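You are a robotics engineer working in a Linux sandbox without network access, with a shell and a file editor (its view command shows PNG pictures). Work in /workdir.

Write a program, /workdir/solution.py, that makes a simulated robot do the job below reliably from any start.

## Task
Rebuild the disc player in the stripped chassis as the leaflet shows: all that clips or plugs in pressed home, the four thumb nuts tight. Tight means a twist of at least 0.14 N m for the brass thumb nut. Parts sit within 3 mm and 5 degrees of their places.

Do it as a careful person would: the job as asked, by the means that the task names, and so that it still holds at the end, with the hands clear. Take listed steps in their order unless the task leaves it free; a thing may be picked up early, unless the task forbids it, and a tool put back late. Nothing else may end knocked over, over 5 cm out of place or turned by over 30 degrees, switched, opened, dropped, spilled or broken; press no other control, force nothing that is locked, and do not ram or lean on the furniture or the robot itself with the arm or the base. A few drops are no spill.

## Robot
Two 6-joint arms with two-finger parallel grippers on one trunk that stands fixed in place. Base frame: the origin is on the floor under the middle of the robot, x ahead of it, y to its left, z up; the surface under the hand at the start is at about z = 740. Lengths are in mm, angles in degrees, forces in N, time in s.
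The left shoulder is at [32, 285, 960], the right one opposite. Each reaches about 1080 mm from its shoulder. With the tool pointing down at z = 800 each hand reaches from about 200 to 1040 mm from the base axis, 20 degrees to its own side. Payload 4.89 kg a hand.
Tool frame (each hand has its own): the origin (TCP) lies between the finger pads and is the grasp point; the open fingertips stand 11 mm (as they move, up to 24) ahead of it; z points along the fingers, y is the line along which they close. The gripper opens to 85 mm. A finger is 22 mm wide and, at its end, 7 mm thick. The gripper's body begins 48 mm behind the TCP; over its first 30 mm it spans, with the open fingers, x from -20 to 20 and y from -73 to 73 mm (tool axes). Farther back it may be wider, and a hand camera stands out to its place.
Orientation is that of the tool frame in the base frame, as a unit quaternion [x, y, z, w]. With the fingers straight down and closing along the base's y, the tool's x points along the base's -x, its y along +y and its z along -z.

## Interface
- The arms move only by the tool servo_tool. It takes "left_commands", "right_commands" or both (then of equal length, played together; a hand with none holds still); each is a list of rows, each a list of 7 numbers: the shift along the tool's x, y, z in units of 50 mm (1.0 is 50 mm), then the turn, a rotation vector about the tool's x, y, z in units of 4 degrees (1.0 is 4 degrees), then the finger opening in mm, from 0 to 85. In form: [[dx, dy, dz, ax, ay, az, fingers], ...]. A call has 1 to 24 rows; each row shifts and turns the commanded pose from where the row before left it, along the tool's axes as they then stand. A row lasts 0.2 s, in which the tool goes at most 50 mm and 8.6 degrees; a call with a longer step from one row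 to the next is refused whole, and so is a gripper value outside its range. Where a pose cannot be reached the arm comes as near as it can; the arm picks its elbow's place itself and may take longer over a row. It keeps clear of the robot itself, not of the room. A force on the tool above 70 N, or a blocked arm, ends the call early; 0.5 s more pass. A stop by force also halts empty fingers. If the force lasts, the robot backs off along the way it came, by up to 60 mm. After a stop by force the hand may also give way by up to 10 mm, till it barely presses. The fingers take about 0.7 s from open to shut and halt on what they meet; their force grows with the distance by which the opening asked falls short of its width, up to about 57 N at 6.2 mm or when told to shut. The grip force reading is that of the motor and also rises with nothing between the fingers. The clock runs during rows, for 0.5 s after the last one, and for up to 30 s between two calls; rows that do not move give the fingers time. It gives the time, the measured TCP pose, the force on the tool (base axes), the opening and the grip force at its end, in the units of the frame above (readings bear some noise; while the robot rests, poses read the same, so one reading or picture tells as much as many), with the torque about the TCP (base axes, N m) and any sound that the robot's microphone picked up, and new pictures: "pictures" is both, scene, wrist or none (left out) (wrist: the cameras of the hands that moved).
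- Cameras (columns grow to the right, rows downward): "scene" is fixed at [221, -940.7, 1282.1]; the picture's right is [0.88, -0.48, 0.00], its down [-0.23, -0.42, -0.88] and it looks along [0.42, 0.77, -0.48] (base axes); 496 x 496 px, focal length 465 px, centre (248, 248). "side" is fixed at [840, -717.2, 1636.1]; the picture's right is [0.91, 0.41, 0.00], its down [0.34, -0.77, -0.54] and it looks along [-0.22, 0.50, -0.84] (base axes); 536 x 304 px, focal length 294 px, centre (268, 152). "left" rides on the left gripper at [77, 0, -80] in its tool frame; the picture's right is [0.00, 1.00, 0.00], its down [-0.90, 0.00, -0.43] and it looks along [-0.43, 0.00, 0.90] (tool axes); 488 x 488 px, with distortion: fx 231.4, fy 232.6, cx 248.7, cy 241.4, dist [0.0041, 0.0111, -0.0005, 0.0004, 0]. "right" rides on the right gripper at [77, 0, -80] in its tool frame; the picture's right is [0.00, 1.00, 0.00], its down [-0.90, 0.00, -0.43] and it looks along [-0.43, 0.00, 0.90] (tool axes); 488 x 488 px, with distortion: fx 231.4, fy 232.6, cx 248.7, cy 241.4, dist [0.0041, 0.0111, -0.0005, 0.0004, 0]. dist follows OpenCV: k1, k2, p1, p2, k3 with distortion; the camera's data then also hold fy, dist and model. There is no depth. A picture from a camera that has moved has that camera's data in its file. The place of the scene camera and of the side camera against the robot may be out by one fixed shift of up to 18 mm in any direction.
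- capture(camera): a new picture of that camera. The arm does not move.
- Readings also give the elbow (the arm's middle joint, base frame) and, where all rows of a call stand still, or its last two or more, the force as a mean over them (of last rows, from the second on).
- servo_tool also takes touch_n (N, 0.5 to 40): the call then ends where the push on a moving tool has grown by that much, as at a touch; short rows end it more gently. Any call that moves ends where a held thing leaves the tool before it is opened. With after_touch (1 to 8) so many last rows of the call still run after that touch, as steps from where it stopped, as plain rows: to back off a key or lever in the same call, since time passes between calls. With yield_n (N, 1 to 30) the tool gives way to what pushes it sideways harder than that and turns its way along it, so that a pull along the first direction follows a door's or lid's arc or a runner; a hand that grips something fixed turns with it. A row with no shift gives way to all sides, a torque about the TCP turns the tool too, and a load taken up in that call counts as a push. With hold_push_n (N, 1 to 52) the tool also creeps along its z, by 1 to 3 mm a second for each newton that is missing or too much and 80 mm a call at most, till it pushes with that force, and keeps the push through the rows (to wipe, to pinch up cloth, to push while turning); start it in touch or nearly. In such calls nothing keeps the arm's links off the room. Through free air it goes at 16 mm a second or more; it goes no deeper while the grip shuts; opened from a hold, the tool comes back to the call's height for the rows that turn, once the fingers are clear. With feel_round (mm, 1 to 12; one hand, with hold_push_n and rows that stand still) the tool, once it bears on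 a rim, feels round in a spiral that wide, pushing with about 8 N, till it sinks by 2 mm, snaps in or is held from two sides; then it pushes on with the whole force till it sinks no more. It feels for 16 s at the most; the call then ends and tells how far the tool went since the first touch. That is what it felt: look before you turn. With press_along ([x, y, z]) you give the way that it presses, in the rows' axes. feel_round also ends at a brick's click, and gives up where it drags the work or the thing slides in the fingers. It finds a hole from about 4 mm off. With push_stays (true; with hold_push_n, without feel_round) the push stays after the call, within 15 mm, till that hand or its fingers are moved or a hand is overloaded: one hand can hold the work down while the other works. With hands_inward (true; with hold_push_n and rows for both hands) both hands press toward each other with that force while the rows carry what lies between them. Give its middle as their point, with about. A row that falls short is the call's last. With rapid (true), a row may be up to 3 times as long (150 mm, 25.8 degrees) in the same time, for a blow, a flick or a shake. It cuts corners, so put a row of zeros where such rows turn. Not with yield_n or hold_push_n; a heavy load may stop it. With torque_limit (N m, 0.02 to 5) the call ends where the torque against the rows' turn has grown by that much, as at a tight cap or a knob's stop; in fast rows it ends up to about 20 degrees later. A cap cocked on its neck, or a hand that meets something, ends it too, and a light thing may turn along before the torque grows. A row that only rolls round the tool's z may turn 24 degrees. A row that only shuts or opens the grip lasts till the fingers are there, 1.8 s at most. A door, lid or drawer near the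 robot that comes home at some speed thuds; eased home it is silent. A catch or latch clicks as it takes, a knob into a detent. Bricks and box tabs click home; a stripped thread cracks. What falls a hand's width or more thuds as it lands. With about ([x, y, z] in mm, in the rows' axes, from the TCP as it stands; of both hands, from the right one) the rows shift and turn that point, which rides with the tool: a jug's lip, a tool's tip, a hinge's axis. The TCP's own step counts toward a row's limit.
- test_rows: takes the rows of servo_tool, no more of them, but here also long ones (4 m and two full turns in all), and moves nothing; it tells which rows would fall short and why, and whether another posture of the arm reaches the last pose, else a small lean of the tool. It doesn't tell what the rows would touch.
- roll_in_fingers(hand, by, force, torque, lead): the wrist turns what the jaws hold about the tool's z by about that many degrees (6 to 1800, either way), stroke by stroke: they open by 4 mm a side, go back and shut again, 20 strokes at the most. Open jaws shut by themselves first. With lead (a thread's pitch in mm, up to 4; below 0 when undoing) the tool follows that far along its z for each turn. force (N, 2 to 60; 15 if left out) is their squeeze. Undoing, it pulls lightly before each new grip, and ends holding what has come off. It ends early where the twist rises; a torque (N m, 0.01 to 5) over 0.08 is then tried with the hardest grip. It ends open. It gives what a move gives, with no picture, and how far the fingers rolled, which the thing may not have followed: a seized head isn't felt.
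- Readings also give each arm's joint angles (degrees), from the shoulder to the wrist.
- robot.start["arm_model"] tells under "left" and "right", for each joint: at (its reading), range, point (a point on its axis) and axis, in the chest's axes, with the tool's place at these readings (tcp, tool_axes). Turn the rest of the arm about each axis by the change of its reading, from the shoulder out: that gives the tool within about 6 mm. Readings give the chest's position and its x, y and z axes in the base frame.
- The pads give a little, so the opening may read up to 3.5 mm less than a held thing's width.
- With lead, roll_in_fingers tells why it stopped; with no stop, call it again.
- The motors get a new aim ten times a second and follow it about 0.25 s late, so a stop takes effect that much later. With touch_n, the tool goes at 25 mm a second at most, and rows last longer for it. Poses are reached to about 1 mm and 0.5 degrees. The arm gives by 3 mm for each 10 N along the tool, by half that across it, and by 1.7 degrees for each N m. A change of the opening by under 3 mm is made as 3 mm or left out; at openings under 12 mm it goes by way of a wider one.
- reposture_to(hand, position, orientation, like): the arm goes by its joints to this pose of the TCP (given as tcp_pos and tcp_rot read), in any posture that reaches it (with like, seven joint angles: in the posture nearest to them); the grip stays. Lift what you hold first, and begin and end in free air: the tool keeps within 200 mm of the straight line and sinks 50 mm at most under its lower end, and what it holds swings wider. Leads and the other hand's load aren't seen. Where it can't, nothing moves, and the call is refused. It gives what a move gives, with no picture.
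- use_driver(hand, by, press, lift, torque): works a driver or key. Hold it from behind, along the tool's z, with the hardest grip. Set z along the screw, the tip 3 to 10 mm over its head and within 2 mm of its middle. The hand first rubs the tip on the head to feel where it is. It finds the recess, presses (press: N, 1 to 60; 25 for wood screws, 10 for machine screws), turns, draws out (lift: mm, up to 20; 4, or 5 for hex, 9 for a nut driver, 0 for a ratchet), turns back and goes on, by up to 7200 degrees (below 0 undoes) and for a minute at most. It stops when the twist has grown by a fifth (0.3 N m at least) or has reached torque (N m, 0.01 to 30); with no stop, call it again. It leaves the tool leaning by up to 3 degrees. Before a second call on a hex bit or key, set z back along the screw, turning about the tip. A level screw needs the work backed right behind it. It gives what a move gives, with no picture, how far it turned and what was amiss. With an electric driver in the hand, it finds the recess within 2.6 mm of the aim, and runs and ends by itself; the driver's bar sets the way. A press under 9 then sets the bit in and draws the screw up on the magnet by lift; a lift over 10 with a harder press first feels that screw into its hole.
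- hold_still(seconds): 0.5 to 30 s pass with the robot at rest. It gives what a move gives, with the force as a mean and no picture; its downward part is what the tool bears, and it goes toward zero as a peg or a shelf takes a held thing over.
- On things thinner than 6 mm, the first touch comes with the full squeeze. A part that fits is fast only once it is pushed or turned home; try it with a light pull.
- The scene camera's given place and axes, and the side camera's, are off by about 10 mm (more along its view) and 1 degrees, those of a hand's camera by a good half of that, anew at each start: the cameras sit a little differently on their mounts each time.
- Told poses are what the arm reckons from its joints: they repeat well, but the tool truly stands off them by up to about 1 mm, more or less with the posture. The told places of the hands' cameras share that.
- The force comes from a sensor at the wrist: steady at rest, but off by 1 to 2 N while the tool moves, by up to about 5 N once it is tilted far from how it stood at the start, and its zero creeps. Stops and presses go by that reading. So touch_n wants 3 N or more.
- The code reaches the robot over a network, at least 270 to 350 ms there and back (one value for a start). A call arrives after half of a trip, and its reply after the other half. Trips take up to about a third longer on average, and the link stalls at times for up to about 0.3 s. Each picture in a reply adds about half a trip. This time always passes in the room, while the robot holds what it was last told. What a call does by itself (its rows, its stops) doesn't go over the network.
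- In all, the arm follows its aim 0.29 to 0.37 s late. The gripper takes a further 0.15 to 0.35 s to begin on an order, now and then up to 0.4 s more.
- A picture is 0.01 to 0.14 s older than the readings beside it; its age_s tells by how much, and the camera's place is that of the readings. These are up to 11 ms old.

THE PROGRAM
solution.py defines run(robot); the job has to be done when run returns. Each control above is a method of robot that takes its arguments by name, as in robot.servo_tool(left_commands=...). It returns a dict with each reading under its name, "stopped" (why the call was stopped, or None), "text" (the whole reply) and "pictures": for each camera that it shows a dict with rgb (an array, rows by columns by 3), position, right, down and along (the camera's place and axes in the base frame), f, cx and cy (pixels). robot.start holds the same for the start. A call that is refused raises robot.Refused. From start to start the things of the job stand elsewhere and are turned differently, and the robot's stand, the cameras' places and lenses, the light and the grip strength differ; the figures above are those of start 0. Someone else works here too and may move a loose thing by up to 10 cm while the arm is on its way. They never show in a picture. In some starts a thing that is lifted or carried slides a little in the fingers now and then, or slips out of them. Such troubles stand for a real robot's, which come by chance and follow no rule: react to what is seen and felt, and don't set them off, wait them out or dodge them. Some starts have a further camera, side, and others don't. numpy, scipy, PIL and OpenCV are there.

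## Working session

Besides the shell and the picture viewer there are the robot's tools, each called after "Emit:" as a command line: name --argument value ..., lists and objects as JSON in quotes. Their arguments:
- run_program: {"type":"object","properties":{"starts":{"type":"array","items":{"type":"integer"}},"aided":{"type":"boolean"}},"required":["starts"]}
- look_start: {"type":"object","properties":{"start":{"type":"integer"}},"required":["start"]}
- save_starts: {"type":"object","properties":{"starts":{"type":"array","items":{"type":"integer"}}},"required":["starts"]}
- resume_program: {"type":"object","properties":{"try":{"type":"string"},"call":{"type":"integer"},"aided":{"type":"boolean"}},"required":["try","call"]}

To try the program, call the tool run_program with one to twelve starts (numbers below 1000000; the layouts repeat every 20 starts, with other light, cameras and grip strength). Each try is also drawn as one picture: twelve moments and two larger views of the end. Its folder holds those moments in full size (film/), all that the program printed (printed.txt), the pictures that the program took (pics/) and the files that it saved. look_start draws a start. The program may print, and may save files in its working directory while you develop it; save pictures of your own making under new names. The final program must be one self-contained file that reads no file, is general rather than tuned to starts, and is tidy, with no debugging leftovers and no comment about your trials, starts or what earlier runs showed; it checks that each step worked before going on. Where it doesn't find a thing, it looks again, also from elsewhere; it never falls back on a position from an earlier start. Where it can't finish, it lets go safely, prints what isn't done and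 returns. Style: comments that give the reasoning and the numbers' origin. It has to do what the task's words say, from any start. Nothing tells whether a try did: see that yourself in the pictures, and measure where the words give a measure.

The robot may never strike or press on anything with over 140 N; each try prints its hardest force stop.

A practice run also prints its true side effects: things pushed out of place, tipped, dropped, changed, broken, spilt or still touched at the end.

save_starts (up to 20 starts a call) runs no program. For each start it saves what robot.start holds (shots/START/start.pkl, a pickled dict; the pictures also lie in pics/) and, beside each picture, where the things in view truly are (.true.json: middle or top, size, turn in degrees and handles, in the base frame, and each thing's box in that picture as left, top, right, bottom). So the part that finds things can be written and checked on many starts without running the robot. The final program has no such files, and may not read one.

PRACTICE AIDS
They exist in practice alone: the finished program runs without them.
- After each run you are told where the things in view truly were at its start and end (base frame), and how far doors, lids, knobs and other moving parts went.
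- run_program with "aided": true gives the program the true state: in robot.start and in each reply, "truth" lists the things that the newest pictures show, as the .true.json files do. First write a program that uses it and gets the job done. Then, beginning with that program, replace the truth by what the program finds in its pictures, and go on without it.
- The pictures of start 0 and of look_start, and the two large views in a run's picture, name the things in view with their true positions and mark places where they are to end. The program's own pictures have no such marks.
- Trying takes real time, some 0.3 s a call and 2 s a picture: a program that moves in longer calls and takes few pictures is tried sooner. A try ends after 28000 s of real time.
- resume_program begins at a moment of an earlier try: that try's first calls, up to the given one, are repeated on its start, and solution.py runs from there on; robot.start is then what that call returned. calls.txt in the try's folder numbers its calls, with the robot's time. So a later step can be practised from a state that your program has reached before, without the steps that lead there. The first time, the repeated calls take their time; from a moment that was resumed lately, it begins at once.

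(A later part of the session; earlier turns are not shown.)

Emit:
run_program --starts '[68,69,71,74,75,76,77,79,84,85,87,98]' --aided true

```text
start 68: the program ran to its end; ended at 2139 s after 555 calls; force stops 0; side effects: none; picture: runs/034_start68/film.png
truly, at the start (base frame, mm): stripped player chassis middle [627.0, 25.0, 777.0], turned -90.0 degrees; mains switch block middle [672.0, 474.0, 760.0], turned -103.0 degrees; blue rubber damper middle [455.0, 313.0, 746.0], turned -128.0 degrees; blue rubber damper middle [560.0, 464.0, 754.0], turned 103.0 degrees; blue rubber damper middle [809.0, 442.0, 754.0], turned -58.0 degrees; blue rubber damper middle [797.0, 363.0, 754.0], turned -121.0 degrees; black disc drive middle [597.0, 310.0, 764.0], turned -90.0 degrees; blue display board middle [745.0, -383.0, 753.0], turned 82.0 degrees; black front panel middle [784.0, 65.0, 771.0], turned -90.0 degrees; brown mains board middle [734.0, 315.0, 762.0], turned 0.0 degrees; green decoder board middle [600.0, -237.0, 762.0], turned -90.0 degrees; white ceramic fuse middle [844.0, 388.0, 743.0], turned -100.0 degrees; finned cooler middle [714.0, -213.0, 758.0], turned -90.0 degrees; tuner module middle [728.0, -309.0, 754.0], turned 151.0 degrees; brass thumb nut middle [561.0, -326.0, 754.0], turned 167.0 degrees; brass thumb nut middle [658.0, -425.0, 749.0], turned 179.0 degrees
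truly, at the end (base frame, mm): stripped player chassis middle [626.0, 25.0, 777.0], turned -90.0 degrees; mains switch block middle [719.0, 162.0, 791.0], turned -90.0 degrees; blue rubber damper middle [691.0, -24.0, 769.0], turned -127.0 degrees; blue rubber damper middle [578.0, 89.0, 769.0], turned 56.0 degrees; blue rubber damper middle [690.0, 88.0, 769.0], turned -68.0 degrees; blue rubber damper middle [578.0, -24.0, 769.0], turned -119.0 degrees; black disc drive middle [634.0, 33.0, 791.0], turned -90.0 degrees; blue display board middle [745.0, -383.0, 753.0], turned 82.0 degrees; black front panel middle [784.0, 65.0, 771.0], turned -90.0 degrees; brown mains board middle [634.0, 163.0, 785.0], turned -90.0 degrees; green decoder board middle [641.0, -103.0, 785.0], turned -90.0 degrees; white ceramic fuse middle [594.0, 162.0, 782.0], turned 90.0 degrees; finned cooler middle [600.0, -102.0, 786.0], turned -90.0 degrees; tuner module middle [649.0, -134.0, 790.0], turned -90.0 degrees; brass thumb nut middle [690.0, 89.0, 788.0], turned -179.0 degrees; brass thumb nut middle [578.0, -23.0, 788.0], turned -144.0 degrees
left 3 ['clamp bridge']

start 69: the program ran to its end; ended at 1662 s after 424 calls; force stops 0; side effects: none; picture: runs/034_start69/film.png
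truly, at the start (base frame, mm): stripped player chassis middle [727.0, 25.0, 777.0], turned -90.0 degrees; mains switch block middle [819.0, 434.0, 762.0], turned 180.0 degrees; blue rubber damper middle [680.0, 475.0, 746.0], turned -93.0 degrees; blue rubber damper middle [624.0, 422.0, 754.0], turned 37.0 degrees; blue rubber damper middle [924.0, 273.0, 754.0], turned -148.0 degrees; black disc drive middle [697.0, 310.0, 764.0], turned -90.0 degrees; blue display board middle [936.0, -358.0, 752.0], turned 135.0 degrees; black front panel middle [884.0, 65.0, 771.0], turned -90.0 degrees; brown mains board middle [834.0, 315.0, 762.0], turned 0.0 degrees; green decoder board middle [700.0, -237.0, 762.0], turned -90.0 degrees; white ceramic fuse middle [921.0, 327.0, 751.0], turned -81.0 degrees; finned cooler middle [814.0, -213.0, 758.0], turned -90.0 degrees; tuner module middle [816.0, -287.0, 766.0], turned -90.0 degrees; brass thumb nut middle [730.0, -357.0, 754.0], turned 60.0 degrees; brass thumb nut middle [791.0, -378.0, 754.0], turned -153.0 degrees; brass thumb nut middle [790.0, -330.0, 754.0], turned 66.0 degrees
truly, at the end (base frame, mm): stripped player chassis middle [726.0, 25.0, 777.0], turned -90.0 degrees; mains switch block middle [819.0, 162.0, 791.0], turned -90.0 degrees; black disc drive middle [734.0, 33.0, 791.0], turned -90.0 degrees; blue display board middle [652.0, -91.0, 781.0], turned -90.0 degrees; black front panel middle [636.0, 24.0, 786.0], turned -90.0 degrees; brown mains board middle [734.0, 163.0, 785.0], turned -90.0 degrees; green decoder board middle [741.0, -103.0, 785.0], turned -90.0 degrees; white ceramic fuse middle [694.0, 163.0, 782.0], turned -90.0 degrees; finned cooler middle [700.0, -101.0, 786.0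], turned -90.0 degrees; tuner module middle [749.0, -134.0, 790.0], turned -90.0 degrees; brass thumb nut middle [678.0, -23.0, 788.0], turned 17.0 degrees; brass thumb nut middle [678.0, 89.0, 788.0], turned -147.0 degrees; brass thumb nut middle [790.0, 89.0, 788.0], turned 83.0 degrees; brass thumb nut middle [790.0, -23.0, 788.0], turned -123.0 degrees; grey clamp bridge middle [734.0, 33.0, 806.0], turned -90.0 degrees; blue cloth middle [713.0, -536.0, 761.0], its own corners [[843.0, -584.0, 741.0], [797.0, -509.0, 741.0], [649.0, -473.0, 741.0], [582.0, -616.0, 762.0]], 28% lying open
left 0 []

start 71: the program ran to its end; ended at 1830 s after 483 calls; force stops 0; side effects: none; picture: runs/034_start71/film.png
truly, at the start (base frame, mm): stripped player chassis middle [677.0, 75.0, 777.0], turned -90.0 degrees; mains switch block middle [802.0, 466.0, 762.0], turned -142.0 degrees; blue rubber damper middle [622.0, 473.0, 754.0], turned -70.0 degrees; blue rubber damper middle [629.0, 508.0, 754.0], turned -104.0 degrees; blue rubber damper middle [694.0, 524.0, 749.0], turned 161.0 degrees; blue rubber damper middle [802.0, 527.0, 747.0], turned -1.0 degrees; black disc drive middle [605.0, 363.0, 764.0], turned 104.0 degrees; blue display board middle [889.0, -353.0, 752.0], turned 50.0 degrees; black front panel middle [834.0, 115.0, 771.0], turned -90.0 degrees; brown mains board middle [784.0, 365.0, 762.0], turned 0.0 degrees; green decoder board middle [650.0, -187.0, 762.0], turned -90.0 degrees; finned cooler middle [717.0, -281.0, 758.0], turned -6.0 degrees; tuner module middle [766.0, -237.0, 766.0], turned -90.0 degrees; brass thumb nut middle [629.0, -266.0, 754.0], turned -15.0 degrees; brass thumb nut middle [568.0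, -326.0, 754.0], turned -150.0 degrees; brass thumb nut middle [787.0, -183.0, 754.0], turned -168.0 degrees
truly, at the end (base frame, mm): stripped player chassis middle [675.0, 75.0, 777.0], turned -90.0 degrees; mains switch block middle [768.0, 212.0, 791.0], turned -90.0 degrees; blue rubber damper middle [739.0, 27.0, 769.0], turned -85.0 degrees; blue rubber damper middle [627.0, 26.0, 769.0], turned -81.0 degrees; black disc drive middle [684.0, 82.0, 791.0], turned -90.0 degrees; blue display board middle [600.0, -42.0, 781.0], turned -90.0 degrees; black front panel middle [585.0, 75.0, 786.0], turned -90.0 degrees; brown mains board middle [683.0, 213.0, 785.0], turned -90.0 degrees; green decoder board middle [690.0, -53.0, 785.0], turned -90.0 degrees; white ceramic fuse middle [643.0, 213.0, 782.0], turned 90.0 degrees; finned cooler middle [649.0, -51.0, 786.0], turned -90.0 degrees; tuner module middle [697.0, -84.0, 790.0], turned -90.0 degrees; brass thumb nut middle [739.0, 27.0, 788.0], turned -128.0 degrees; brass thumb nut middle [627.0, 27.0, 788.0], turned 122.0 degrees; brass thumb nut middle [627.0, 139.0, 788.0], turned -31.0 degrees; grey clamp bridge middle [684.0, 82.0, 806.0], turned -90.0 degrees
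left 0 []

start 74: the program ran to its end; ended at 2310 s after 597 calls; force stops 0; side effects: none; picture: runs/034_start74/film.png
truly, at the start (base frame, mm): stripped player chassis middle [627.0, 75.0, 777.0], turned -90.0 degrees; mains switch block middle [690.0, 528.0, 759.0], turned 42.0 degrees; blue rubber damper middle [350.0, 252.0, 746.0], turned -22.0 degrees; blue rubber damper middle [550.0, 502.0, 754.0], turned -13.0 degrees; blue rubber damper middle [691.0, 396.0, 754.0], turned -155.0 degrees; blue rubber damper middle [805.0, 315.0, 754.0], turned 92.0 degrees; black disc drive middle [551.0, 360.0, 764.0], turned 7.0 degrees; blue display board middle [754.0, -327.0, 753.0], turned -119.0 degrees; black front panel middle [784.0, 115.0, 771.0], turned -90.0 degrees; brown mains board middle [819.0, 473.0, 762.0], turned 77.0 degrees; green decoder board middle [600.0, -187.0, 762.0], turned -90.0 degrees; white ceramic fuse middle [643.0, 420.0, 751.0], turned 87.0 degrees; finned cooler middle [747.0, -163.0, 758.0], turned 7.0 degrees; tuner module middle [619.0, -258.0, 754.0], turned -23.0 degrees; brass thumb nut middle [532.0, -271.0, 754.0], turned -104.0 degrees; brass thumb nut middle [540.0, -321.0, 754.0], turned 13.0 degrees
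truly, at the end (base frame, mm): stripped player chassis middle [625.0, 75.0, 777.0], turned -90.0 degrees; mains switch block middle [717.0, 213.0, 791.0], turned -90.0 degrees; blue rubber damper middle [577.0, 139.0, 769.0], turned -53.0 degrees; blue rubber damper middle [690.0, 27.0, 769.0], turned -44.0 degrees; blue rubber damper middle [689.0, 139.0, 769.0], turned -169.0 degrees; blue rubber damper middle [577.0, 27.0, 769.0], turned 75.0 degrees; black disc drive middle [634.0, 83.0, 791.0], turned -90.0 degrees; blue display board middle [551.0, -42.0, 781.0], turned -90.0 degrees; black front panel middle [535.0, 75.0, 786.0], turned -90.0 degrees; brown mains board middle [633.0, 213.0, 785.0], turned -90.0 degrees; green decoder board middle [641.0, -53.0, 785.0], turned -90.0 degrees; white ceramic fuse middle [593.0, 213.0, 782.0], turned 90.0 degrees; finned cooler middle [600.0, -51.0, 786.0], turned -90.0 degrees; tuner module middle [648.0, -84.0, 790.0], turned -90.0 degrees; brass thumb nut middle [689.0, 27.0, 788.0], turned -90.0 degrees; brass thumb nut middle [577.0, 139.0, 788.0], turned 27.0 degrees
left 1 ['front panel']

start 75: the program ran to its end; ended at 2087 s after 561 calls; force stops 0; side effects: none; picture: runs/034_start75/film.png
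truly, at the start (base frame, mm): stripped player chassis middle [577.0, 25.0, 777.0], turned -90.0 degrees; mains switch block middle [716.0, 417.0, 762.0], turned -90.0 degrees; blue rubber damper middle [557.0, 456.0, 754.0], turned 74.0 degrees; blue rubber damper middle [374.0, 314.0, 746.0], turned 81.0 degrees; blue rubber damper middle [626.0, 406.0, 754.0], turned 36.0 degrees; blue rubber damper middle [769.0, 427.0, 754.0], turned 140.0 degrees; black disc drive middle [547.0, 310.0, 764.0], turned -90.0 degrees; blue display board middle [726.0, -347.0, 766.0], turned -90.0 degrees; black front panel middle [734.0, 65.0, 771.0], turned -90.0 degrees; brown mains board middle [684.0, 315.0, 762.0], turned 0.0 degrees; green decoder board middle [550.0, -237.0, 762.0], turned -90.0 degrees; white ceramic fuse middle [621.0, 449.0, 751.0], turned 63.0 degrees; finned cooler middle [679.0, -365.0, 758.0], turned -54.0 degrees; tuner module middle [679.0, -268.0, 755.0], turned 82.0 degrees; brass thumb nut middle [491.0, -333.0, 754.0], turned 5.0 degrees; brass thumb nut middle [484.0, -367.0, 754.0], turned 80.0 degrees
truly, at the end (base frame, mm): stripped player chassis middle [575.0, 25.0, 777.0], turned -90.0 degrees; mains switch block middle [667.0, 163.0, 791.0], turned -90.0 degrees; blue rubber damper middle [639.0, -23.0, 769.0], turned 124.0 degrees; black disc drive middle [583.0, 32.0, 791.0], turned -90.0 degrees; blue display board middle [501.0, -91.0, 781.0], turned -90.0 degrees; black front panel middle [485.0, 25.0, 786.0], turned -90.0 degrees; brown mains board middle [583.0, 163.0, 785.0], turned -90.0 degrees; green decoder board middle [590.0, -103.0, 785.0], turned -90.0 degrees; white ceramic fuse middle [543.0, 163.0, 782.0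], turned 90.0 degrees; finned cooler middle [549.0, -101.0, 786.0], turned -90.0 degrees; tuner module middle [598.0, -134.0, 790.0], turned -90.0 degrees; brass thumb nut middle [527.0, -23.0, 788.0], turned -46.0 degrees; brass thumb nut middle [527.0, 89.0, 788.0], turned 151.0 degrees; brass thumb nut middle [639.0, -23.0, 788.0], turned 146.0 degrees; brass thumb nut middle [639.0, 89.0, 788.0], turned -153.0 degrees; grey clamp bridge middle [583.0, 32.0, 806.0], turned -90.0 degrees
left 1 ['front panel']

start 76: the program ran to its end; ended at 1968 s after 538 calls; force stops 0; side effects: none; picture: runs/034_start76/film.png
truly, at the start (base frame, mm): stripped player chassis middle [677.0, 75.0, 777.0], turned -90.0 degrees; mains switch block middle [860.0, 472.0, 762.0], turned 165.0 degrees; blue rubber damper middle [491.0, 455.0, 746.0], turned -53.0 degrees; blue rubber damper middle [512.0, 346.0, 746.0], turned -90.0 degrees; blue rubber damper middle [785.0, 467.0, 754.0], turned -73.0 degrees; blue rubber damper middle [694.0, 508.0, 754.0], turned 145.0 degrees; black disc drive middle [647.0, 360.0, 764.0], turned -90.0 degrees; blue display board middle [826.0, -297.0, 766.0], turned -90.0 degrees; black front panel middle [834.0, 115.0, 771.0], turned -90.0 degrees; brown mains board middle [784.0, 365.0, 762.0], turned 0.0 degrees; green decoder board middle [650.0, -187.0, 762.0], turned -90.0 degrees; white ceramic fuse middle [896.0, 290.0, 743.0], turned -142.0 degrees; finned cooler middle [767.0, -292.0, 758.0], turned -120.0 degrees; tuner module middle [787.0, -179.0, 754.0], turned 102.0 degrees; brass thumb nut middle [706.0, -261.0, 754.0], turned 2.0 degrees; brass thumb nut middle [554.0, -319.0, 749.0],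 turned 160.0 degrees
truly, at the end (base frame, mm): stripped player chassis middle [677.0, 75.0, 777.0], turned -90.0 degrees; mains switch block middle [771.0, 213.0, 791.0], turned -90.0 degrees; blue rubber damper middle [741.0, 26.0, 769.0], turned 128.0 degrees; black disc drive middle [685.0, 84.0, 791.0], turned -90.0 degrees; blue display board middle [602.0, -40.0, 781.0], turned -90.0 degrees; black front panel middle [587.0, 76.0, 786.0], turned -90.0 degrees; brown mains board middle [686.0, 213.0, 785.0], turned -90.0 degrees; green decoder board middle [692.0, -53.0, 785.0], turned -90.0 degrees; white ceramic fuse middle [646.0, 213.0, 782.0], turned 90.0 degrees; finned cooler middle [651.0, -51.0, 786.0], turned -90.0 degrees; tuner module middle [699.0, -84.0, 790.0], turned -90.0 degrees; brass thumb nut middle [741.0, 27.0, 788.0], turned 29.0 degrees; brass thumb nut middle [629.0, 27.0, 788.0], turned 115.0 degrees; brass thumb nut middle [742.0, 139.0, 788.0], turned 93.0 degrees; brass thumb nut middle [630.0, 139.0, 788.0], turned 19.0 degrees; grey clamp bridge middle [685.0, 84.0, 806.0], turned 90.0 degrees
left 0 []

start 77: the program ran to its end; ended at 1808 s after 471 calls; force stops 0; side effects: none; picture: runs/034_start77/film.png
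truly, at the start (base frame, mm): stripped player chassis middle [577.0, 25.0, 777.0], turned -90.0 degrees; mains switch block middle [792.0, 448.0, 759.0], turned 57.0 degrees; blue rubber damper middle [329.0, 339.0, 746.0], turned 28.0 degrees; blue rubber damper middle [565.0, 481.0, 747.0], turned 168.0 degrees; blue rubber damper middle [791.0, 328.0, 746.0], turned -11.0 degrees; blue rubber damper middle [639.0, 451.0, 754.0], turned 60.0 degrees; black disc drive middle [547.0, 310.0, 764.0], turned -90.0 degrees; blue display board middle [763.0, -354.0, 753.0], turned 13.0 degrees; black front panel middle [734.0, 65.0, 771.0], turned -90.0 degrees; brown mains board middle [684.0, 315.0, 762.0], turned 0.0 degrees; green decoder board middle [550.0, -237.0, 762.0], turned -90.0 degrees; white ceramic fuse middle [765.0, 261.0, 751.0], turned 87.0 degrees; finned cooler middle [661.0, -228.0, 758.0], turned 34.0 degrees; tuner module middle [583.0, -335.0, 754.0], turned 98.0 degrees; brass thumb nut middle [524.0, -324.0, 754.0], turned 93.0 degrees; brass thumb nut middle [608.0, -386.0, 754.0], turned 174.0 degrees
truly, at the end (base frame, mm): stripped player chassis middle [576.0, 25.0, 777.0], turned -90.0 degrees; mains switch block middle [668.0, 163.0, 791.0], turned -90.0 degrees; blue rubber damper middle [640.0, -23.0, 769.0], turned 15.0 degrees; blue rubber damper middle [528.0, -24.0, 769.0], turned 143.0 degrees; blue rubber damper middle [528.0, 89.0, 769.0], turned -42.0 degrees; blue rubber damper middle [639.0, 89.0, 769.0], turned 45.0 degrees; black disc drive middle [584.0, 33.0, 791.0], turned -90.0 degrees; blue display board middle [502.0, -91.0, 781.0], turned -90.0 degrees; black front panel middle [485.0, 24.0, 786.0], turned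 -90.0 degrees; brown mains board middle [584.0, 163.0, 785.0], turned -90.0 degrees; green decoder board middle [591.0, -103.0, 785.0], turned -90.0 degrees; white ceramic fuse middle [544.0, 163.0, 782.0], turned 90.0 degrees; finned cooler middle [550.0, -101.0, 786.0], turned 90.0 degrees; tuner module middle [599.0, -134.0, 790.0], turned -90.0 degrees; brass thumb nut middle [528.0, 89.0, 788.0], turned 107.0 degrees; brass thumb nut middle [640.0, 89.0, 788.0], turned -154.0 degrees
left 0 []

start 79: the program ran to its end; ended at 1684 s after 427 calls; force stops 0; side effects: none; picture: runs/034_start79/film.png
truly, at the start (base frame, mm): stripped player chassis middle [677.0, 75.0, 777.0], turned -90.0 degrees; mains switch block middle [788.0, 507.0, 762.0], turned 142.0 degrees; blue rubber damper middle [537.0, 546.0, 746.0], turned -109.0 degrees; blue rubber damper middle [512.0, 388.0, 746.0], turned 121.0 degrees; blue rubber damper middle [723.0, 491.0, 754.0], turned 116.0 degrees; blue rubber damper middle [865.0, 468.0, 754.0], turned -66.0 degrees; black disc drive middle [647.0, 360.0, 764.0], turned -90.0 degrees; blue display board middle [788.0, -319.0, 753.0], turned 32.0 degrees; black front panel middle [834.0, 115.0, 771.0], turned -90.0 degrees; brown mains board middle [784.0, 365.0, 762.0], turned 0.0 degrees; green decoder board middle [650.0, -187.0, 762.0], turned -90.0 degrees; finned cooler middle [768.0, -203.0, 758.0], turned -35.0 degrees; tuner module middle [693.0, -304.0, 754.0], turned -136.0 degrees; brass thumb nut middle [611.0, -279.0, 754.0], turned 138.0 degrees; brass thumb nut middle [554.0, -371.0, 746.0], turned -95.0 degrees; brass thumb nut middle [655.0, -275.0, 754.0], turned -90.0 degrees
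truly, at the end (base frame, mm): stripped player chassis middle [676.0, 74.0, 777.0], turned -90.0 degrees; mains switch block middle [769.0, 212.0, 791.0], turned -90.0 degrees; blue rubber damper middle [627.0, 26.0, 769.0], turned -140.0 degrees; blue rubber damper middle [740.0, 138.0, 769.0], turned 111.0 degrees; blue rubber damper middle [740.0, 26.0, 769.0], turned 103.0 degrees; blue rubber damper middle [628.0, 138.0, 769.0], turned -70.0 degrees; black disc drive middle [684.0, 82.0, 791.0], turned -90.0 degrees; blue display board middle [601.0, -42.0, 781.0], turned -90.0 degrees; black front panel middle [585.0, 75.0, 786.0], turned -90.0 degrees; brown mains board middle [685.0, 212.0, 785.0], turned -90.0 degrees; green decoder board middle [691.0, -54.0, 785.0], turned -90.0 degrees; white ceramic fuse middle [645.0, 212.0, 782.0], turned -90.0 degrees; finned cooler middle [650.0, -52.0, 786.0], turned -90.0 degrees; tuner module middle [698.0, -85.0, 790.0], turned -90.0 degrees; brass thumb nut middle [740.0, 26.0, 788.0], turned 151.0 degrees; brass thumb nut middle [628.0, 26.0, 788.0], turned 178.0 degrees
left 0 []

start 84: the program ran to its end; ended at 2145 s after 584 calls; force stops 0; side effects: none; picture: runs/034_start84/film.png
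truly, at the start (base frame, mm): stripped player chassis middle [627.0, -75.0, 777.0], turned -90.0 degrees; mains switch block middle [817.0, 376.0, 758.0], turned -179.0 degrees; blue rubber damper middle [437.0, 115.0, 746.0], turned 61.0 degrees; blue rubber damper middle [522.0, 374.0, 747.0], turned 180.0 degrees; blue rubber damper middle [668.0, 354.0, 754.0], turned -12.0 degrees; blue rubber damper middle [730.0, 374.0, 749.0], turned 19.0 degrees; black disc drive middle [597.0, 210.0, 764.0], turned -90.0 degrees; blue display board middle [701.0, -489.0, 753.0], turned 131.0 degrees; black front panel middle [784.0, -35.0, 771.0], turned -90.0 degrees; brown mains board middle [734.0, 215.0, 762.0], turned 0.0 degrees; green decoder board middle [600.0, -337.0, 762.0], turned -90.0 degrees; white ceramic fuse middle [735.0, 325.0, 751.0], turned -82.0 degrees; finned cooler middle [714.0, -313.0, 758.0], turned -90.0 degrees; tuner module middle [748.0, -404.0, 754.0], turned 95.0 degrees; brass thumb nut middle [550.0, -425.0, 754.0], turned -90.0 degrees; brass thumb nut middle [466.0, -499.0, 746.0], turned -83.0 degrees
truly, at the end (base frame, mm): stripped player chassis middle [612.0, -68.0, 777.0], turned -93.0 degrees; mains switch block middle [712.0, 65.0, 791.0], turned -93.0 degrees; blue rubber damper middle [561.0, -114.0, 769.0], turned -38.0 degrees; blue rubber damper middle [673.0, -120.0, 769.0], turned -75.0 degrees; blue rubber damper middle [567.0, -2.0, 769.0], turned -100.0 degrees; black disc drive middle [621.0, -61.0, 791.0], turned -93.0 degrees; blue display board middle [531.0, -181.0, 781.0], turned -93.0 degrees; black front panel middle [521.0, -64.0, 786.0], turned -93.0 degrees; brown mains board middle [627.0,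 69.0, 785.0], turned -93.0 degrees; green decoder board middle [620.0, -197.0, 785.0], turned -93.0 degrees; white ceramic fuse middle [587.0, 71.0, 782.0], turned -93.0 degrees; finned cooler middle [579.0, -193.0, 786.0], turned -93.0 degrees; tuner module middle [626.0, -228.0, 790.0], turned -93.0 degrees; brass thumb nut middle [679.0, -8.0, 788.0], turned -62.0 degrees; brass thumb nut middle [561.0, -114.0, 788.0], turned -104.0 degrees; brass thumb nut middle [673.0, -120.0, 788.0], turned 55.0 degrees
left 0 []

start 85: the program ran to its end; ended at 1602 s after 761 calls; force stops 0; side effects: none; picture: runs/034_start85/film.png
truly, at the start (base frame, mm): stripped player chassis middle [677.0, -25.0, 777.0], turned -90.0 degrees; mains switch block middle [811.0, 396.0, 762.0], turned 12.0 degrees; blue rubber damper middle [510.0, 154.0, 746.0], turned 10.0 degrees; blue rubber damper middle [443.0, 153.0, 746.0], turned 120.0 degrees; blue rubber damper middle [724.0, 414.0, 754.0], turned -33.0 degrees; blue rubber damper middle [876.0, 207.0, 754.0], turned 105.0 degrees; black disc drive middle [647.0, 260.0, 764.0], turned -90.0 degrees; blue display board middle [875.0, -456.0, 753.0], turned -143.0 degrees; black front panel middle [834.0, 15.0, 771.0], turned -90.0 degrees; brown mains board middle [784.0, 265.0, 762.0], turned 0.0 degrees; green decoder board middle [650.0, -287.0, 762.0], turned -90.0 degrees; white ceramic fuse middle [848.0, 310.0, 751.0], turned -4.0 degrees; finned cooler middle [764.0, -263.0, 758.0], turned -90.0 degrees; tuner module middle [570.0, -383.0, 754.0], turned 162.0 degrees; brass thumb nut middle [772.0, -387.0, 754.0], turned -68.0 degrees; brass thumb nut middle [706.0, -459.0, 754.0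], turned 120.0 degrees
truly, at the end (base frame, mm): stripped player chassis middle [682.0, -25.0, 777.0], turned -89.0 degrees; mains switch block middle [772.0, 114.0, 791.0], turned -89.0 degrees; blue rubber damper middle [510.0, 154.0, 746.0], turned 10.0 degrees; blue rubber damper middle [443.0, 153.0, 746.0], turned 120.0 degrees; blue rubber damper middle [726.0, 414.0, 754.0], turned -33.0 degrees; blue rubber damper middle [878.0, 207.0, 754.0], turned 105.0 degrees; black disc drive middle [649.0, 260.0, 764.0], turned -90.0 degrees; blue display board middle [878.0, -455.0, 753.0], turned -143.0 degrees; black front panel middle [836.0, 15.0, 771.0], turned -90.0 degrees; brown mains board middle [688.0, 113.0, 785.0], turned -89.0 degrees; green decoder board middle [698.0, -153.0, 785.0], turned -89.0 degrees; finned cooler middle [768.0, -263.0, 758.0], turned -91.0 degrees; tuner module middle [707.0, -196.0, 789.0], turned 91.0 degrees; brass thumb nut middle [775.0, -387.0, 754.0], turned -68.0 degrees; brass thumb nut middle [709.0, -459.0, 754.0], turned 120.0 degrees; brass thumb nut middle [719.0, -369.0, 754.0], turned -38.0 degrees
left 14 ['tuner']

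start 87: the program ran to its end; ended at 2275 s after 593 calls; force stops 0; side effects: none; picture: runs/034_start87/film.png
truly, at the start (base frame, mm): stripped player chassis middle [577.0, -75.0, 777.0], turned -90.0 degrees; mains switch block middle [794.0, 342.0, 759.0], turned 72.0 degrees; blue rubber damper middle [410.0, 127.0, 746.0], turned 109.0 degrees; blue rubber damper middle [426.0, 351.0, 746.0], turned -144.0 degrees; blue rubber damper middle [706.0, 305.0, 754.0], turned -2.0 degrees; blue rubber damper middle [732.0, 360.0, 754.0], turned -58.0 degrees; black disc drive middle [547.0, 210.0, 764.0], turned -90.0 degrees; blue display board middle [777.0, -487.0, 753.0], turned -102.0 degrees; black front panel middle [734.0, -35.0, 771.0], turned -90.0 degrees; brown mains board middle [684.0, 215.0, 762.0], turned 0.0 degrees; green decoder board middle [550.0, -337.0, 762.0], turned -90.0 degrees; white ceramic fuse middle [794.0, 177.0, 743.0], turned -118.0 degrees; finned cooler middle [664.0, -313.0, 758.0], turned -90.0 degrees; tuner module middle [645.0, -424.0, 754.0], turned 179.0 degrees; brass thumb nut middle [494.0, -459.0, 754.0], turned 161.0 degrees; brass thumb nut middle [453.0, -512.0, 748.0], turned 115.0 degrees
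truly, at the end (base frame, mm): stripped player chassis middle [574.0, -75.0, 777.0], turned -90.0 degrees; mains switch block middle [667.0, 63.0, 791.0], turned -90.0 degrees; black disc drive middle [583.0, -67.0, 791.0], turned -90.0 degrees; blue display board middle [500.0, -192.0, 781.0], turned -90.0 degrees; black front panel middle [484.0, -74.0, 786.0], turned -90.0 degrees; brown mains board middle [582.0, 63.0, 785.0], turned -90.0 degrees; green decoder board middle [590.0, -203.0, 785.0], turned -90.0 degrees; white ceramic fuse middle [542.0, 63.0, 782.0], turned -90.0 degrees; finned cooler middle [549.0, -201.0, 786.0], turned -90.0 degrees; tuner module middle [597.0, -234.0, 790.0], turned -90.0 degrees; brass thumb nut middle [526.0, -11.0, 788.0], turned -153.0 degrees; brass thumb nut middle [526.0, -123.0, 788.0], turned 79.0 degrees; brass thumb nut middle [638.0, -11.0, 788.0], turned -35.0 degrees; brass thumb nut middle [638.0, -123.0, 788.0], turned -62.0 degrees; grey clamp bridge middle [583.0, -67.0, 806.0], turned 90.0 degrees; blue cloth middle [563.0, -636.0, 761.0], its own corners [[693.0, -684.0, 741.0], [647.0, -609.0, 741.0], [499.0, -573.0, 741.0], [432.0, -716.0, 762.0]], 28% lying open
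left 0 []

start 98: the program ran to its end; ended at 1995 s after 511 calls; force stops 0; side effects: none; picture: runs/034_start98/film.png
truly, at the start (base frame, mm): stripped player chassis middle [627.0, -25.0, 777.0], turned -90.0 degrees; mains switch block middle [846.0, 357.0, 759.0], turned -48.0 degrees; blue rubber damper middle [449.0, 173.0, 746.0], turned 16.0 degrees; blue rubber damper middle [458.0, 367.0, 746.0], turned 30.0 degrees; blue rubber damper middle [636.0, 406.0, 754.0], turned 125.0 degrees; blue rubber damper middle [693.0, 423.0, 749.0], turned 173.0 degrees; black disc drive middle [597.0, 260.0, 764.0], turned -90.0 degrees; blue display board middle [816.0, -419.0, 753.0], turned 125.0 degrees; black front panel middle [784.0, 15.0, 771.0], turned -90.0 degrees; brown mains board middle [734.0, 265.0, 762.0], turned 0.0 degrees; green decoder board middle [547.0, -277.0, 762.0], turned 83.0 degrees; white ceramic fuse middle [680.0, 401.0, 751.0], turned 177.0 degrees; finned cooler middle [708.0, -390.0, 758.0], turned -150.0 degrees; tuner module middle [642.0, -374.0, 754.0], turned -146.0 degrees; brass thumb nut middle [558.0, -402.0, 754.0], turned -127.0 degrees; brass thumb nut middle [661.0, -477.0, 749.0], turned -175.0 degrees
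truly, at the end (base frame, mm): stripped player chassis middle [626.0, -25.0, 777.0], turned -90.0 degrees; mains switch block middle [719.0, 113.0, 791.0], turned -90.0 degrees; black disc drive middle [634.0, -16.0, 791.0], turned -90.0 degrees; blue display board middle [552.0, -142.0, 781.0], turned -90.0 degrees; black front panel middle [535.0, -26.0, 786.0], turned -90.0 degrees; brown mains board middle [634.0, 113.0, 785.0], turned -90.0 degrees; green decoder board middle [641.0, -153.0, 785.0], turned -90.0 degrees; white ceramic fuse middle [594.0, 113.0, 782.0], turned 90.0 degrees; finned cooler middle [600.0, -151.0, 786.0], turned -90.0 degrees; tuner module middle [649.0, -184.0, 790.0], turned -90.0 degrees; brass thumb nut middle [690.0, 39.0, 788.0], turned 116.0 degrees; brass thumb nut middle [578.0, -73.0, 788.0], turned -123.0 degrees; brass thumb nut middle [690.0, -73.0, 788.0], turned -130.0 degrees; brass thumb nut middle [578.0, 39.0, 788.0], turned -180.0 degrees; grey clamp bridge middle [634.0, -16.0, 806.0], turned -90.0 degrees; blue cloth middle [609.0, -580.0, 758.0], its own corners [[744.0, -627.0, 741.0], [698.0, -560.0, 741.0], [540.0, -516.0, 741.0], [479.0, -673.0, 749.0]], 31% lying open
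left 0 []
```

```bash
cd /workdir; cp -r src data/src_v4; python dev/sm.py $(ls runs | grep ^034)
```

```text
034_start68 real 3140 cpu 173 | 1main@50:l1s>[it slipped out of the finger]>l0s 2swit@89:l5m>l0s 3fuse@119:l2s>[it slipped out of the finger]>l4m>l0s 4tune@168:r1h>r0s 13thum@355:r0s>[it slipped out of the finger]>r0s>[it slipped out of the finger]>r0s 14thum@401:r3m>r0s 15clam@438:r0s>[it does not show at its seat]>NONE>NONE>NONE RESULT ['clamp bridge', 'display', 'fron
034_start69 real 2626 cpu 73 | 8damp@179:l4m>l0s 9damp@209:l8m>l7m>l0s RESULT []
034_start71 real 2798 cpu 86 | 8damp@200:l8m>l7m>l0s 9damp@244:l6m>l7m>l0s 16disp@409:r1s>replan>r1s><thud>>[it slipped out of the finger]>r1s>[it is not where it was]>r1s RESULT []
034_start74 real 3284 cpu 204 | 2swit@70:l2m>l0s 3fuse@103:l0s>[the fingers did not close on]>l1s 4tune@134:r1h>r0s 17fron@396:l0s>[it does not show at its seat]>l0s>[it is not where it was]>NONE>lNoned>replan>lNoned>l0s>[it is not where it was]>l0s>replan>r0s>[it is not where it was]>r0s>[it is not where it was]>lNoned>[it is not where it was]>NONE>l0s>[it is not where it was]>l0s>[it is not where it was]>l0s>[it is not where it was] RESULT ['front panel']
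034_start75 real 3148 cpu 172 | 4tune@102:r4m>r1h>r0s 8damp@209:l0s>[it is not where it was]>l0s 17fron@392:r0s>[the chassis is not where it ]>l0s>[it does not show at its seat]>NONE>lNoned>replan>lNoned>lNoned>[it is not where it was]>lNoned>NONE>r0s>replan>lNoned>NONE RESULT ['front panel']
034_start76 real 2968 cpu 97 | 3fuse@97:lNoned>l2s>[it is not where it was]>l2s 4tune@134:r1h>r0s>[it is not where it was]>r2m>r3h>replan>r3-3h>r0s>[it is not where it was]>r2m>[it slipped out of the finger]>r2m>r3h>r0s>[it slipped out of the finger]>r0s 11thum@387:r0s>[it is not where it was]>r0s RESULT []
034_start77 real 2829 cpu 81 | 0deco@30:r7s>[it is not where it was]>r5s 4tune@134:r1h>r0s 9damp@237:l5m>l7m>l0s 17fron@424:r0s>nosink RESULT []
034_start79 real 2646 cpu 75 | 4tune@108:r1h>r0s 17fron@378:l0s>nosink RESULT []
034_start84 real 3435 cpu 102 | 0deco@30:r6s>[it is not where it was]>r8s 2swit@73:l4m>l0s 4tune@125:r1h>r0s 7damp@192:l0s>nosink>nosink>nosink>[it does not go in]>l0s 8damp@259:l7m>l0s 9damp@292:l8m>replan>l8m>l7m>l0s 17fron@469:l0s>nosink>nosink>[it does not show at its seat]>r0s RESULT []
034_start85 real 2398 cpu 115 | 4tune@118:r1h>r0s>[it slipped out of the finger]>r1h>r0s>[it did not go home]>r0s>[it did not go home]>l0s>[it did not go home]>r0s>[it did not go home]>l0s>[it did not go home]>r0s>[it did not go home]>r0s>[the fingers did not close on]>r3h>r0s>[it is not where it was]>r0s>[it is not felt at its seat]>NONE RESULT ['tuner', 'cooler', 'damper', 'da
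034_start87 real 3412 cpu 275 | 2swit@103:l0s>[it is not where it was]>NONE>r9-3m>[it is not where it was]>NONE>l0s 3fuse@175:l3m>[the fingers met something]>l9m>l0s 4tune@222:r1h>r0s 16disp@478:r2m>r1s 17fron@508:l0s>replan>l0s>[it does not show at its seat]>r0s>[it is not where it was]>l0s>replan>l0s RESULT []
034_start98 real 3237 cpu 100 | 0deco@30:r1s>[it slipped out of the finger]>r11s 4tune@143:r1h>r0s 9damp@249:l7m>l0s 10driv@280:l5s>[it is not where it was]>l3s 14thum@364:r3m>r0s 17fron@437:l0s>nosink>[the chassis is not where it ]>r0s RESULT []
```

```bash
cd /workdir && cat dev/lg.sh; W=210 bash dev/lg.sh 034_start74 396 70
```

```text
#!/bin/bash
# dev/lg.sh RUN FROM_CALL [lines]
awk -v n=$2 'f==0 && ($1=="CHECKPOINT" && $2>=n || $1+0>=n && $2 ~ /^t/){f=1} f' /workdir/runs/$1/log.txt | head -${3:-30} | sed 's/ M \[[^]]*\]//; s/hardest press of base, trunk or arm so far: [0-9]* N//; s/the commanded pose now lies.*//' | cut -c1-${W:-210}
CHECKPOINT 396 step 17 front panel real 2673 cpu 70
PLAN front panel 1.4 left open 22 grip 0 -> seat from [156.5,38.2,24.9] z[-0.0,0.0,1.0]
  398 t1657 l 13r j85  @ [-3.3,-63.9,164.0] F [1.3,0.5,1.4] o 85.3 0.1 
    fit#198 CHASSIS 2 v d [-3.32,0.49,0.43] [-0.0,0.0,-0.4] w 0.43
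    fit#199 CHASSIS 2 v d [-0.02,-0.01,0.06] [-0.0,0.0,-0.0] w 0.44
    fit#200 PANEL 4 v d [1.27,3.63,-1.54] [-0.1,0.1,-0.0] w 0.48
    fit#201 PANEL 4 v d [0.02,0.09,-0.04] [-0.0,-0.0,-0.0] w 0.48
    fit#202 PANEL 4 v d [-0.83,-0.03,0.18] [-0.0,-0.0,0.0] w 0.40
   seen True [157.0,39.9,23.1] z[-0.0,0.0,1.0] truth-belief [-0.7,-0.2,0.7]
  404 t1675 l 3r j22  @ [156.5,39.3,79.1] F [0.4,0.6,0.9] o 21.5 0.0 
  405 t1677 l 6r j22 {'touch_n': 6} @ [156.6,39.1,53.9] F [0.3,0.3,1.1] o 21.5 0.1 
  407 t1681 l 3r j0  @ [157.2,39.3,54.6] F [0.0,0.5,0.8] o 9.9 50.5 
  408 t1683 l 5r j0 {'touch_n': 25} @ [157.1,39.4,74.4] F [0.4,0.1,-0.5] o 9.9 51.0 
  410 t1689 l 3r j0 {'touch_n': 12} @ [-89.7,-2.2,127.4] F [0.3,0.6,-0.3] o 9.9 50.9 
    fit#203 PANEL 1 v d [0.08,-0.0,-0.0] [-0.0,0.0,-0.1] w 0.59
    fit#204 PANEL 1 v d [0.08,-0.04,0.01] [-0.1,0.0,-0.1] w 0.59
    fit#205 PANEL 1 v d [0.09,-0.01,0.08] [-0.1,0.0,-0.1] w 0.59
    fit#206 CHASSIS 1 v d [1.47,0.0,-0.03] [0.0,-0.0,-0.2] w 0.39
  411 t1691 l 3r j0 {'touch_n': 6} @ [-88.4,-1.9,116.0] F [0.3,0.6,0.0] o 9.9 50.9 
     off seat hover [0.4,-0.2,46.5] [-0.1,-0.0,-0.4]
  412 t1693 l 8r j0 {'touch_n': 5} @ [-89.2,-4.1,114.6] F [0.2,0.2,-0.4] o 9.9 50.5 
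  413 t1697 l 16r j0 {'touch_n': 4} @ [-88.9,1.8,114.0] F [0.7,-0.5,-0.5] o 9.9 50.7 r13 TOUCH
   wall felt [-0.0,0.3,0.0] F [0.4,0.7,-0.2]
  419 t1706 l 20r j0 {'touch_n': 5} @ [-88.3,-0.9,99.5] F [0.7,0.3,0.8] o 9.9 51.0 r6 TOUCH
  420 t1708 l 4r j0 {'hold_push_n': 10} @ [-88.3,-0.9,99.5] F [-0.8,1.3,8.0] o 9.9 51.1 
  421 t1714 l 4r j0 {'hold_push_n': 10, 'feel_round': 3} @ [-92.7,-0.5,69.2] F [0.5,0.2,1.5] o 9.9 50.8 the left tool went since the first touch: [-4.2, 0.3, -30.0] | r4 it sank and bears again, or is held from
     off seat sunk True [-3.9,0.8,-0.3] [0.0,0.1,-0.2]
  422 t1716 l 4r j0 {'hold_push_n': 10} @ [-92.6,-0.5,69.2] F [-0.7,1.3,8.0] o 9.9 51.3 
  423 t1718 l 2r j14  @ [-92.7,-0.5,69.2] F [0.4,0.3,0.7] o 13.9 0.0 
    fit#207 CHASSIS 1 v d [4.56,0.06,-0.29] [0.0,0.0,0.2] w 0.48
    fit#208 PANEL 1 v d [0.33,0.0,0.2] [-0.0,0.1,0.0] w 0.04
front panel: it does not show at its seat
  425 t1722 l 6r j14 {'touch_n': 20} @ [-92.8,-0.4,125.7] F [0.8,0.2,0.7] o 13.9 0.0 
  427 t1731 r 14r j85  @ [-106.9,-54.1,105.8] F [-0.3,0.2,-0.4] o 85.3 0.0 
   look_round ['[-82.5,23.4,38.2] z[0.0,-0.0,1.0]']
PLAN front panel 1.8 left open 22 grip 0 -> seat from [-82.5,23.4,38.2] z[0.0,-0.0,1.0]
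    fit#209 CHASSIS 2 v d [-1.64,-0.84,0.39] [0.0,-0.0,0.0] w 0.30
    fit#210 CHASSIS 2 v d [-0.09,-0.02,0.11] [0.0,-0.0,-0.0] w 0.30
    fit#211 CHASSIS 2 v d [-0.03,0.02,0.02] [0.0,-0.0,0.0] w 0.29
    fit#212 CHASSIS 2 v d [-0.0,-0.0,0.01] [0.0,-0.0,0.0] w 0.29
    fit#213 PANEL 4 v d [1.76,1.0,0.03] [-0.1,-2.6,0.1] w 0.25
    fit#214 PANEL 4 v d [0.1,0.35,-0.02] [-0.0,-0.3,-0.0] w 0.24
front panel: it is not where it was
  438 t1773 l 7r j85 {'touch_n': 20} @ [-81.4,22.8,129.6] F [0.7,0.4,0.5] o 85.3 0.1 
   look_round [False]
PLAN front panel None
   look_round ['[95.3,37.7,41.1] z[-0.2,-0.0,1.0]']
   look_again []
   DRAG [30.0,0.0,0.0]
PLAN front panel 2.1 left open 0 grip None -> drag from [95.3,37.7,41.1] z[-0.2,-0.0,1.0]
    fit#215 CHASSIS 2 v d [-1.92,-0.68,0.18] [0.0,0.0,0.0] w 0.31
    fit#216 CHASSIS 2 v d [-1.54,0.08,0.49] [0.0,-0.0,0.6] w 0.25
    fit#217 CHASSIS 2 v d [-0.24,-0.76,0.89] [0.0,0.0,-0.1] w 0.24
    fit#218 CHASSIS 2 v d [-1.06,-0.55,1.07] [-0.0,-0.0,-0.5] w 0.27
    fit#219 PANEL 4 v d [-0.02,0.19,-0.92] [-0.5,-1.1,0.4] w 0.22
    fit#220 PANEL 4 v d [0.08,0.16,-0.17] [-0.0,-0.1,-0.0] w 0.22
   seen False [95.4,38.0,40.0] z[-0.2,-0.0,1.0] truth-belief [-188.1,-38.2,-1.1]
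   DRAG [-30.0,0.0,0.0]
PLAN front panel 1.1 left open 0 grip None -> drag from [95.4,38.0,40.0] z[-0.2,-0.0,1.0]
    fit#221 CHASSIS 2 v d [-1.77,-0.74,0.01] [0.0,-0.0,0.0] w 0.31
    fit#222 CHASSIS 2 v d [-0.02,-0.01,0.02] [0.0,-0.0,-0.0] w 0.30
    fit#223 PANEL 4 v d [-0.7,-0.13,0.19] [-0.1,-1.0,-0.8] w 0.20
    fit#224 PANEL 4 v d [0.1,-0.15,-0.09] [-0.1,-0.2,-0.0] w 0.20
   seen True [94.8,37.7,40.1] z[-0.2,-0.0,1.0] truth-belief [-187.5,-38.0,-1.2]
  479 t1910 l 2r j0  @ [93.7,37.9,104.5] F [0.8,0.5,1.0] o 0.0 39.4 
  480 t1913 l 8r j0 {'touch_n': 3} @ [93.8,37.8,90.0] F [1.0,0.4,0.7] o 0.0 39.2 
  481 t1917 l 15r j0 {'hold_push_n': 4} @ [64.5,37.9,78.2] F [1.3,0.5,0.8] o 0.0 38.9 
  483 t1921 l 5r j85  @ [70.4,-23.2,105.2] F [1.8,0.3,1.5] o 84.7 0.1 
   look_round ['[93.0,44.1,36.8] z[-0.0,0.0,1.0]']
PLAN front panel 3.7 left open 22 grip 0 -> seat from [93.0,44.1,36.8] z[-0.0,0.0,1.0]
```

```bash
cd /workdir && cat dev/fits.py; grep -n "CHASSIS" runs/034_start74/log.txt | head -50 | cut -c1-120; S=480 C=2 python dev/fits.py 034_start74 199 206 207
```

```text
# python dev/fits.py RUN_DIR n n n ... : overlays of logged fits
exec(open('/workdir/dev/rec.py').read())
d='/workdir/runs/'+sys.argv[1];ims=[];size=int(os.environ.get('S',440))
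for n in sys.argv[2:]:
    name,p0,p,fr,things,vs=pickle.load(open(f'{d}/fit{n}.pkl','rb'))
    for s in vs:
        v=View.__new__(View);vars(v).update(s);e=Eye(None);vars(e).update(s['eye']);v.eye=e;v.rgb=cv2.imdecode(s['rgb'],1);v.smooth=v.rgb.astype(np.uint16)*256
        ims.append(label(overlay(v,[(globals()[name],p,[(globals()[a],b) for a,b in things if a])],crop=int(os.environ.get('C',20)),size=size),f'{n} {name}'))
pack(ims)
45:    fit#9 CHASSIS 1 v d [-0.03,0.2,-0.05] [0.0,-0.0,-0.0] w 0.55
72:    fit#18 CHASSIS 1 v d [-0.53,-0.74,0.68] [0.0,0.0,-0.1] w 0.52
118:    fit#34 CHASSIS 1 v d [0.04,0.66,0.18] [0.0,-0.0,0.0] w 0.52
125:    fit#35 CHASSIS 1 v d [0.06,0.33,0.28] [0.0,-0.0,0.0] w 0.50
156:    fit#46 CHASSIS 1 v d [-0.33,-0.7,-0.02] [0.0,0.0,-0.1] w 0.48
163:    fit#48 CHASSIS 1 v d [-0.16,0.19,0.19] [0.0,0.0,0.0] w 0.52
215:    fit#68 CHASSIS 1 v d [1.21,0.25,-0.75] [0.0,0.0,0.2] w 0.56
241:    fit#76 CHASSIS 1 v d [-0.05,0.1,-0.15] [0.0,-0.0,-0.0] w 0.50
268:    fit#84 CHASSIS 1 v d [-0.27,-0.17,0.58] [0.0,-0.0,-0.0] w 0.46
278:    fit#85 CHASSIS 1 v d [0.01,-0.07,-0.03] [-0.0,0.0,0.0] w 0.47
296:    fit#93 CHASSIS 1 v d [-0.17,0.17,0.12] [0.0,-0.0,-0.1] w 0.48
303:    fit#94 CHASSIS 1 v d [0.1,-0.34,-0.04] [0.0,-0.0,-0.0] w 0.47
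321:    fit#102 CHASSIS 1 v d [-0.31,0.01,0.03] [0.0,-0.0,-0.0] w 0.47
330:    fit#103 CHASSIS 1 v d [-0.33,-0.55,-0.11] [-0.0,-0.0,0.1] w 0.43
348:    fit#111 CHASSIS 1 v d [0.38,0.72,0.02] [0.0,-0.0,0.1] w 0.41
358:    fit#112 CHASSIS 1 v d [-0.1,-0.37,-0.01] [0.0,-0.0,0.0] w 0.40
378:    fit#122 CHASSIS 1 v d [0.05,-0.07,0.03] [0.0,-0.0,-0.0] w 0.44
385:    fit#123 CHASSIS 1 v d [-0.14,0.08,0.12] [-0.0,-0.0,0.0] w 0.43
405:    fit#133 CHASSIS 1 v d [0.07,-0.13,-0.92] [-0.0,0.0,0.1] w 0.54
418:    fit#134 CHASSIS 1 v d [-0.05,0.01,-0.05] [0.0,-0.0,-0.0] w 0.55
440:    fit#146 CHASSIS 1 v d [-0.12,0.01,-0.15] [0.0,-0.0,0.1] w 0.51
453:    fit#147 CHASSIS 1 v d [0.13,-0.07,-0.06] [0.0,-0.0,-0.1] w 0.56
475:    fit#159 CHASSIS 1 v d [-0.17,0.14,0.17] [-0.0,0.0,-0.1] w 0.58
488:    fit#160 CHASSIS 1 v d [-0.71,-0.34,-0.02] [-0.0,-0.0,0.2] w 0.61
510:    fit#172 CHASSIS 1 v d [0.24,0.15,-0.06] [0.0,-0.0,0.0] w 0.47
523:    fit#173 CHASSIS 1 v d [-0.45,0.21,-0.06] [0.0,-0.0,-0.1] w 0.55
542:    fit#182 CHASSIS 1 v d [-0.23,-0.01,0.17] [-0.0,-0.0,-0.0] w 0.59
568:    fit#192 CHASSIS 1 v d [1.18,-0.47,0.18] [-0.0,0.0,0.2] w 0.43
575:    fit#193 CHASSIS 1 v d [1.44,-0.1,-0.05] [-0.0,0.0,0.1] w 0.52
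584:    fit#198 CHASSIS 2 v d [-3.32,0.49,0.43] [-0.0,0.0,-0.4] w 0.43
585:    fit#199 CHASSIS 2 v d [-0.02,-0.01,0.06] [-0.0,0.0,-0.0] w 0.44
598:    fit#206 CHASSIS 1 v d [1.47,0.0,-0.03] [0.0,-0.0,-0.2] w 0.39
610:    fit#207 CHASSIS 1 v d [4.56,0.06,-0.29] [0.0,0.0,0.2] w 0.48
617:    fit#209 CHASSIS 2 v d [-1.64,-0.84,0.39] [0.0,-0.0,0.0] w 0.30
618:    fit#210 CHASSIS 2 v d [-0.09,-0.02,0.11] [0.0,-0.0,-0.0] w 0.30
619:    fit#211 CHASSIS 2 v d [-0.03,0.02,0.02] [0.0,-0.0,0.0] w 0.29
620:    fit#212 CHASSIS 2 v d [-0.0,-0.0,0.01] [0.0,-0.0,0.0] w 0.29
631:    fit#215 CHASSIS 2 v d [-1.92,-0.68,0.18] [0.0,0.0,0.0] w 0.31
632:    fit#216 CHASSIS 2 v d [-1.54,0.08,0.49] [0.0,-0.0,0.6] w 0.25
633:    fit#217 CHASSIS 2 v d [-0.24,-0.76,0.89] [0.0,0.0,-0.1] w 0.24
634:    fit#218 CHASSIS 2 v d [-1.06,-0.55,1.07] [-0.0,-0.0,-0.5] w 0.27
640:    fit#221 CHASSIS 2 v d [-1.77,-0.74,0.01] [0.0,-0.0,0.0] w 0.31
641:    fit#222 CHASSIS 2 v d [-0.02,-0.01,0.02] [0.0,-0.0,-0.0] w 0.30
651:    fit#225 CHASSIS 2 v d [-0.02,-0.24,0.34] [-0.0,0.0,-0.1] w 0.31
652:    fit#226 CHASSIS 2 v d [-1.73,0.24,0.36] [0.0,-0.0,0.6] w 0.26
653:    fit#227 CHASSIS 2 v d [-0.77,-1.25,1.53] [0.0,-0.0,-0.4] w 0.25
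654:    fit#228 CHASSIS 2 v d [-0.48,-0.32,0.64] [0.0,-0.0,-0.3] w 0.31
661:    fit#231 CHASSIS 2 v d [0.18,-0.18,0.03] [-0.0,-0.0,-0.0] w 0.32
662:    fit#232 CHASSIS 2 v d [0.0,0.0,-0.0] [-0.0,-0.0,0.0] w 0.32
668:    fit#236 CHASSIS 2 v d [0.57,-0.39,-0.37] [0.0,-0.0,0.1] w 0.37
```

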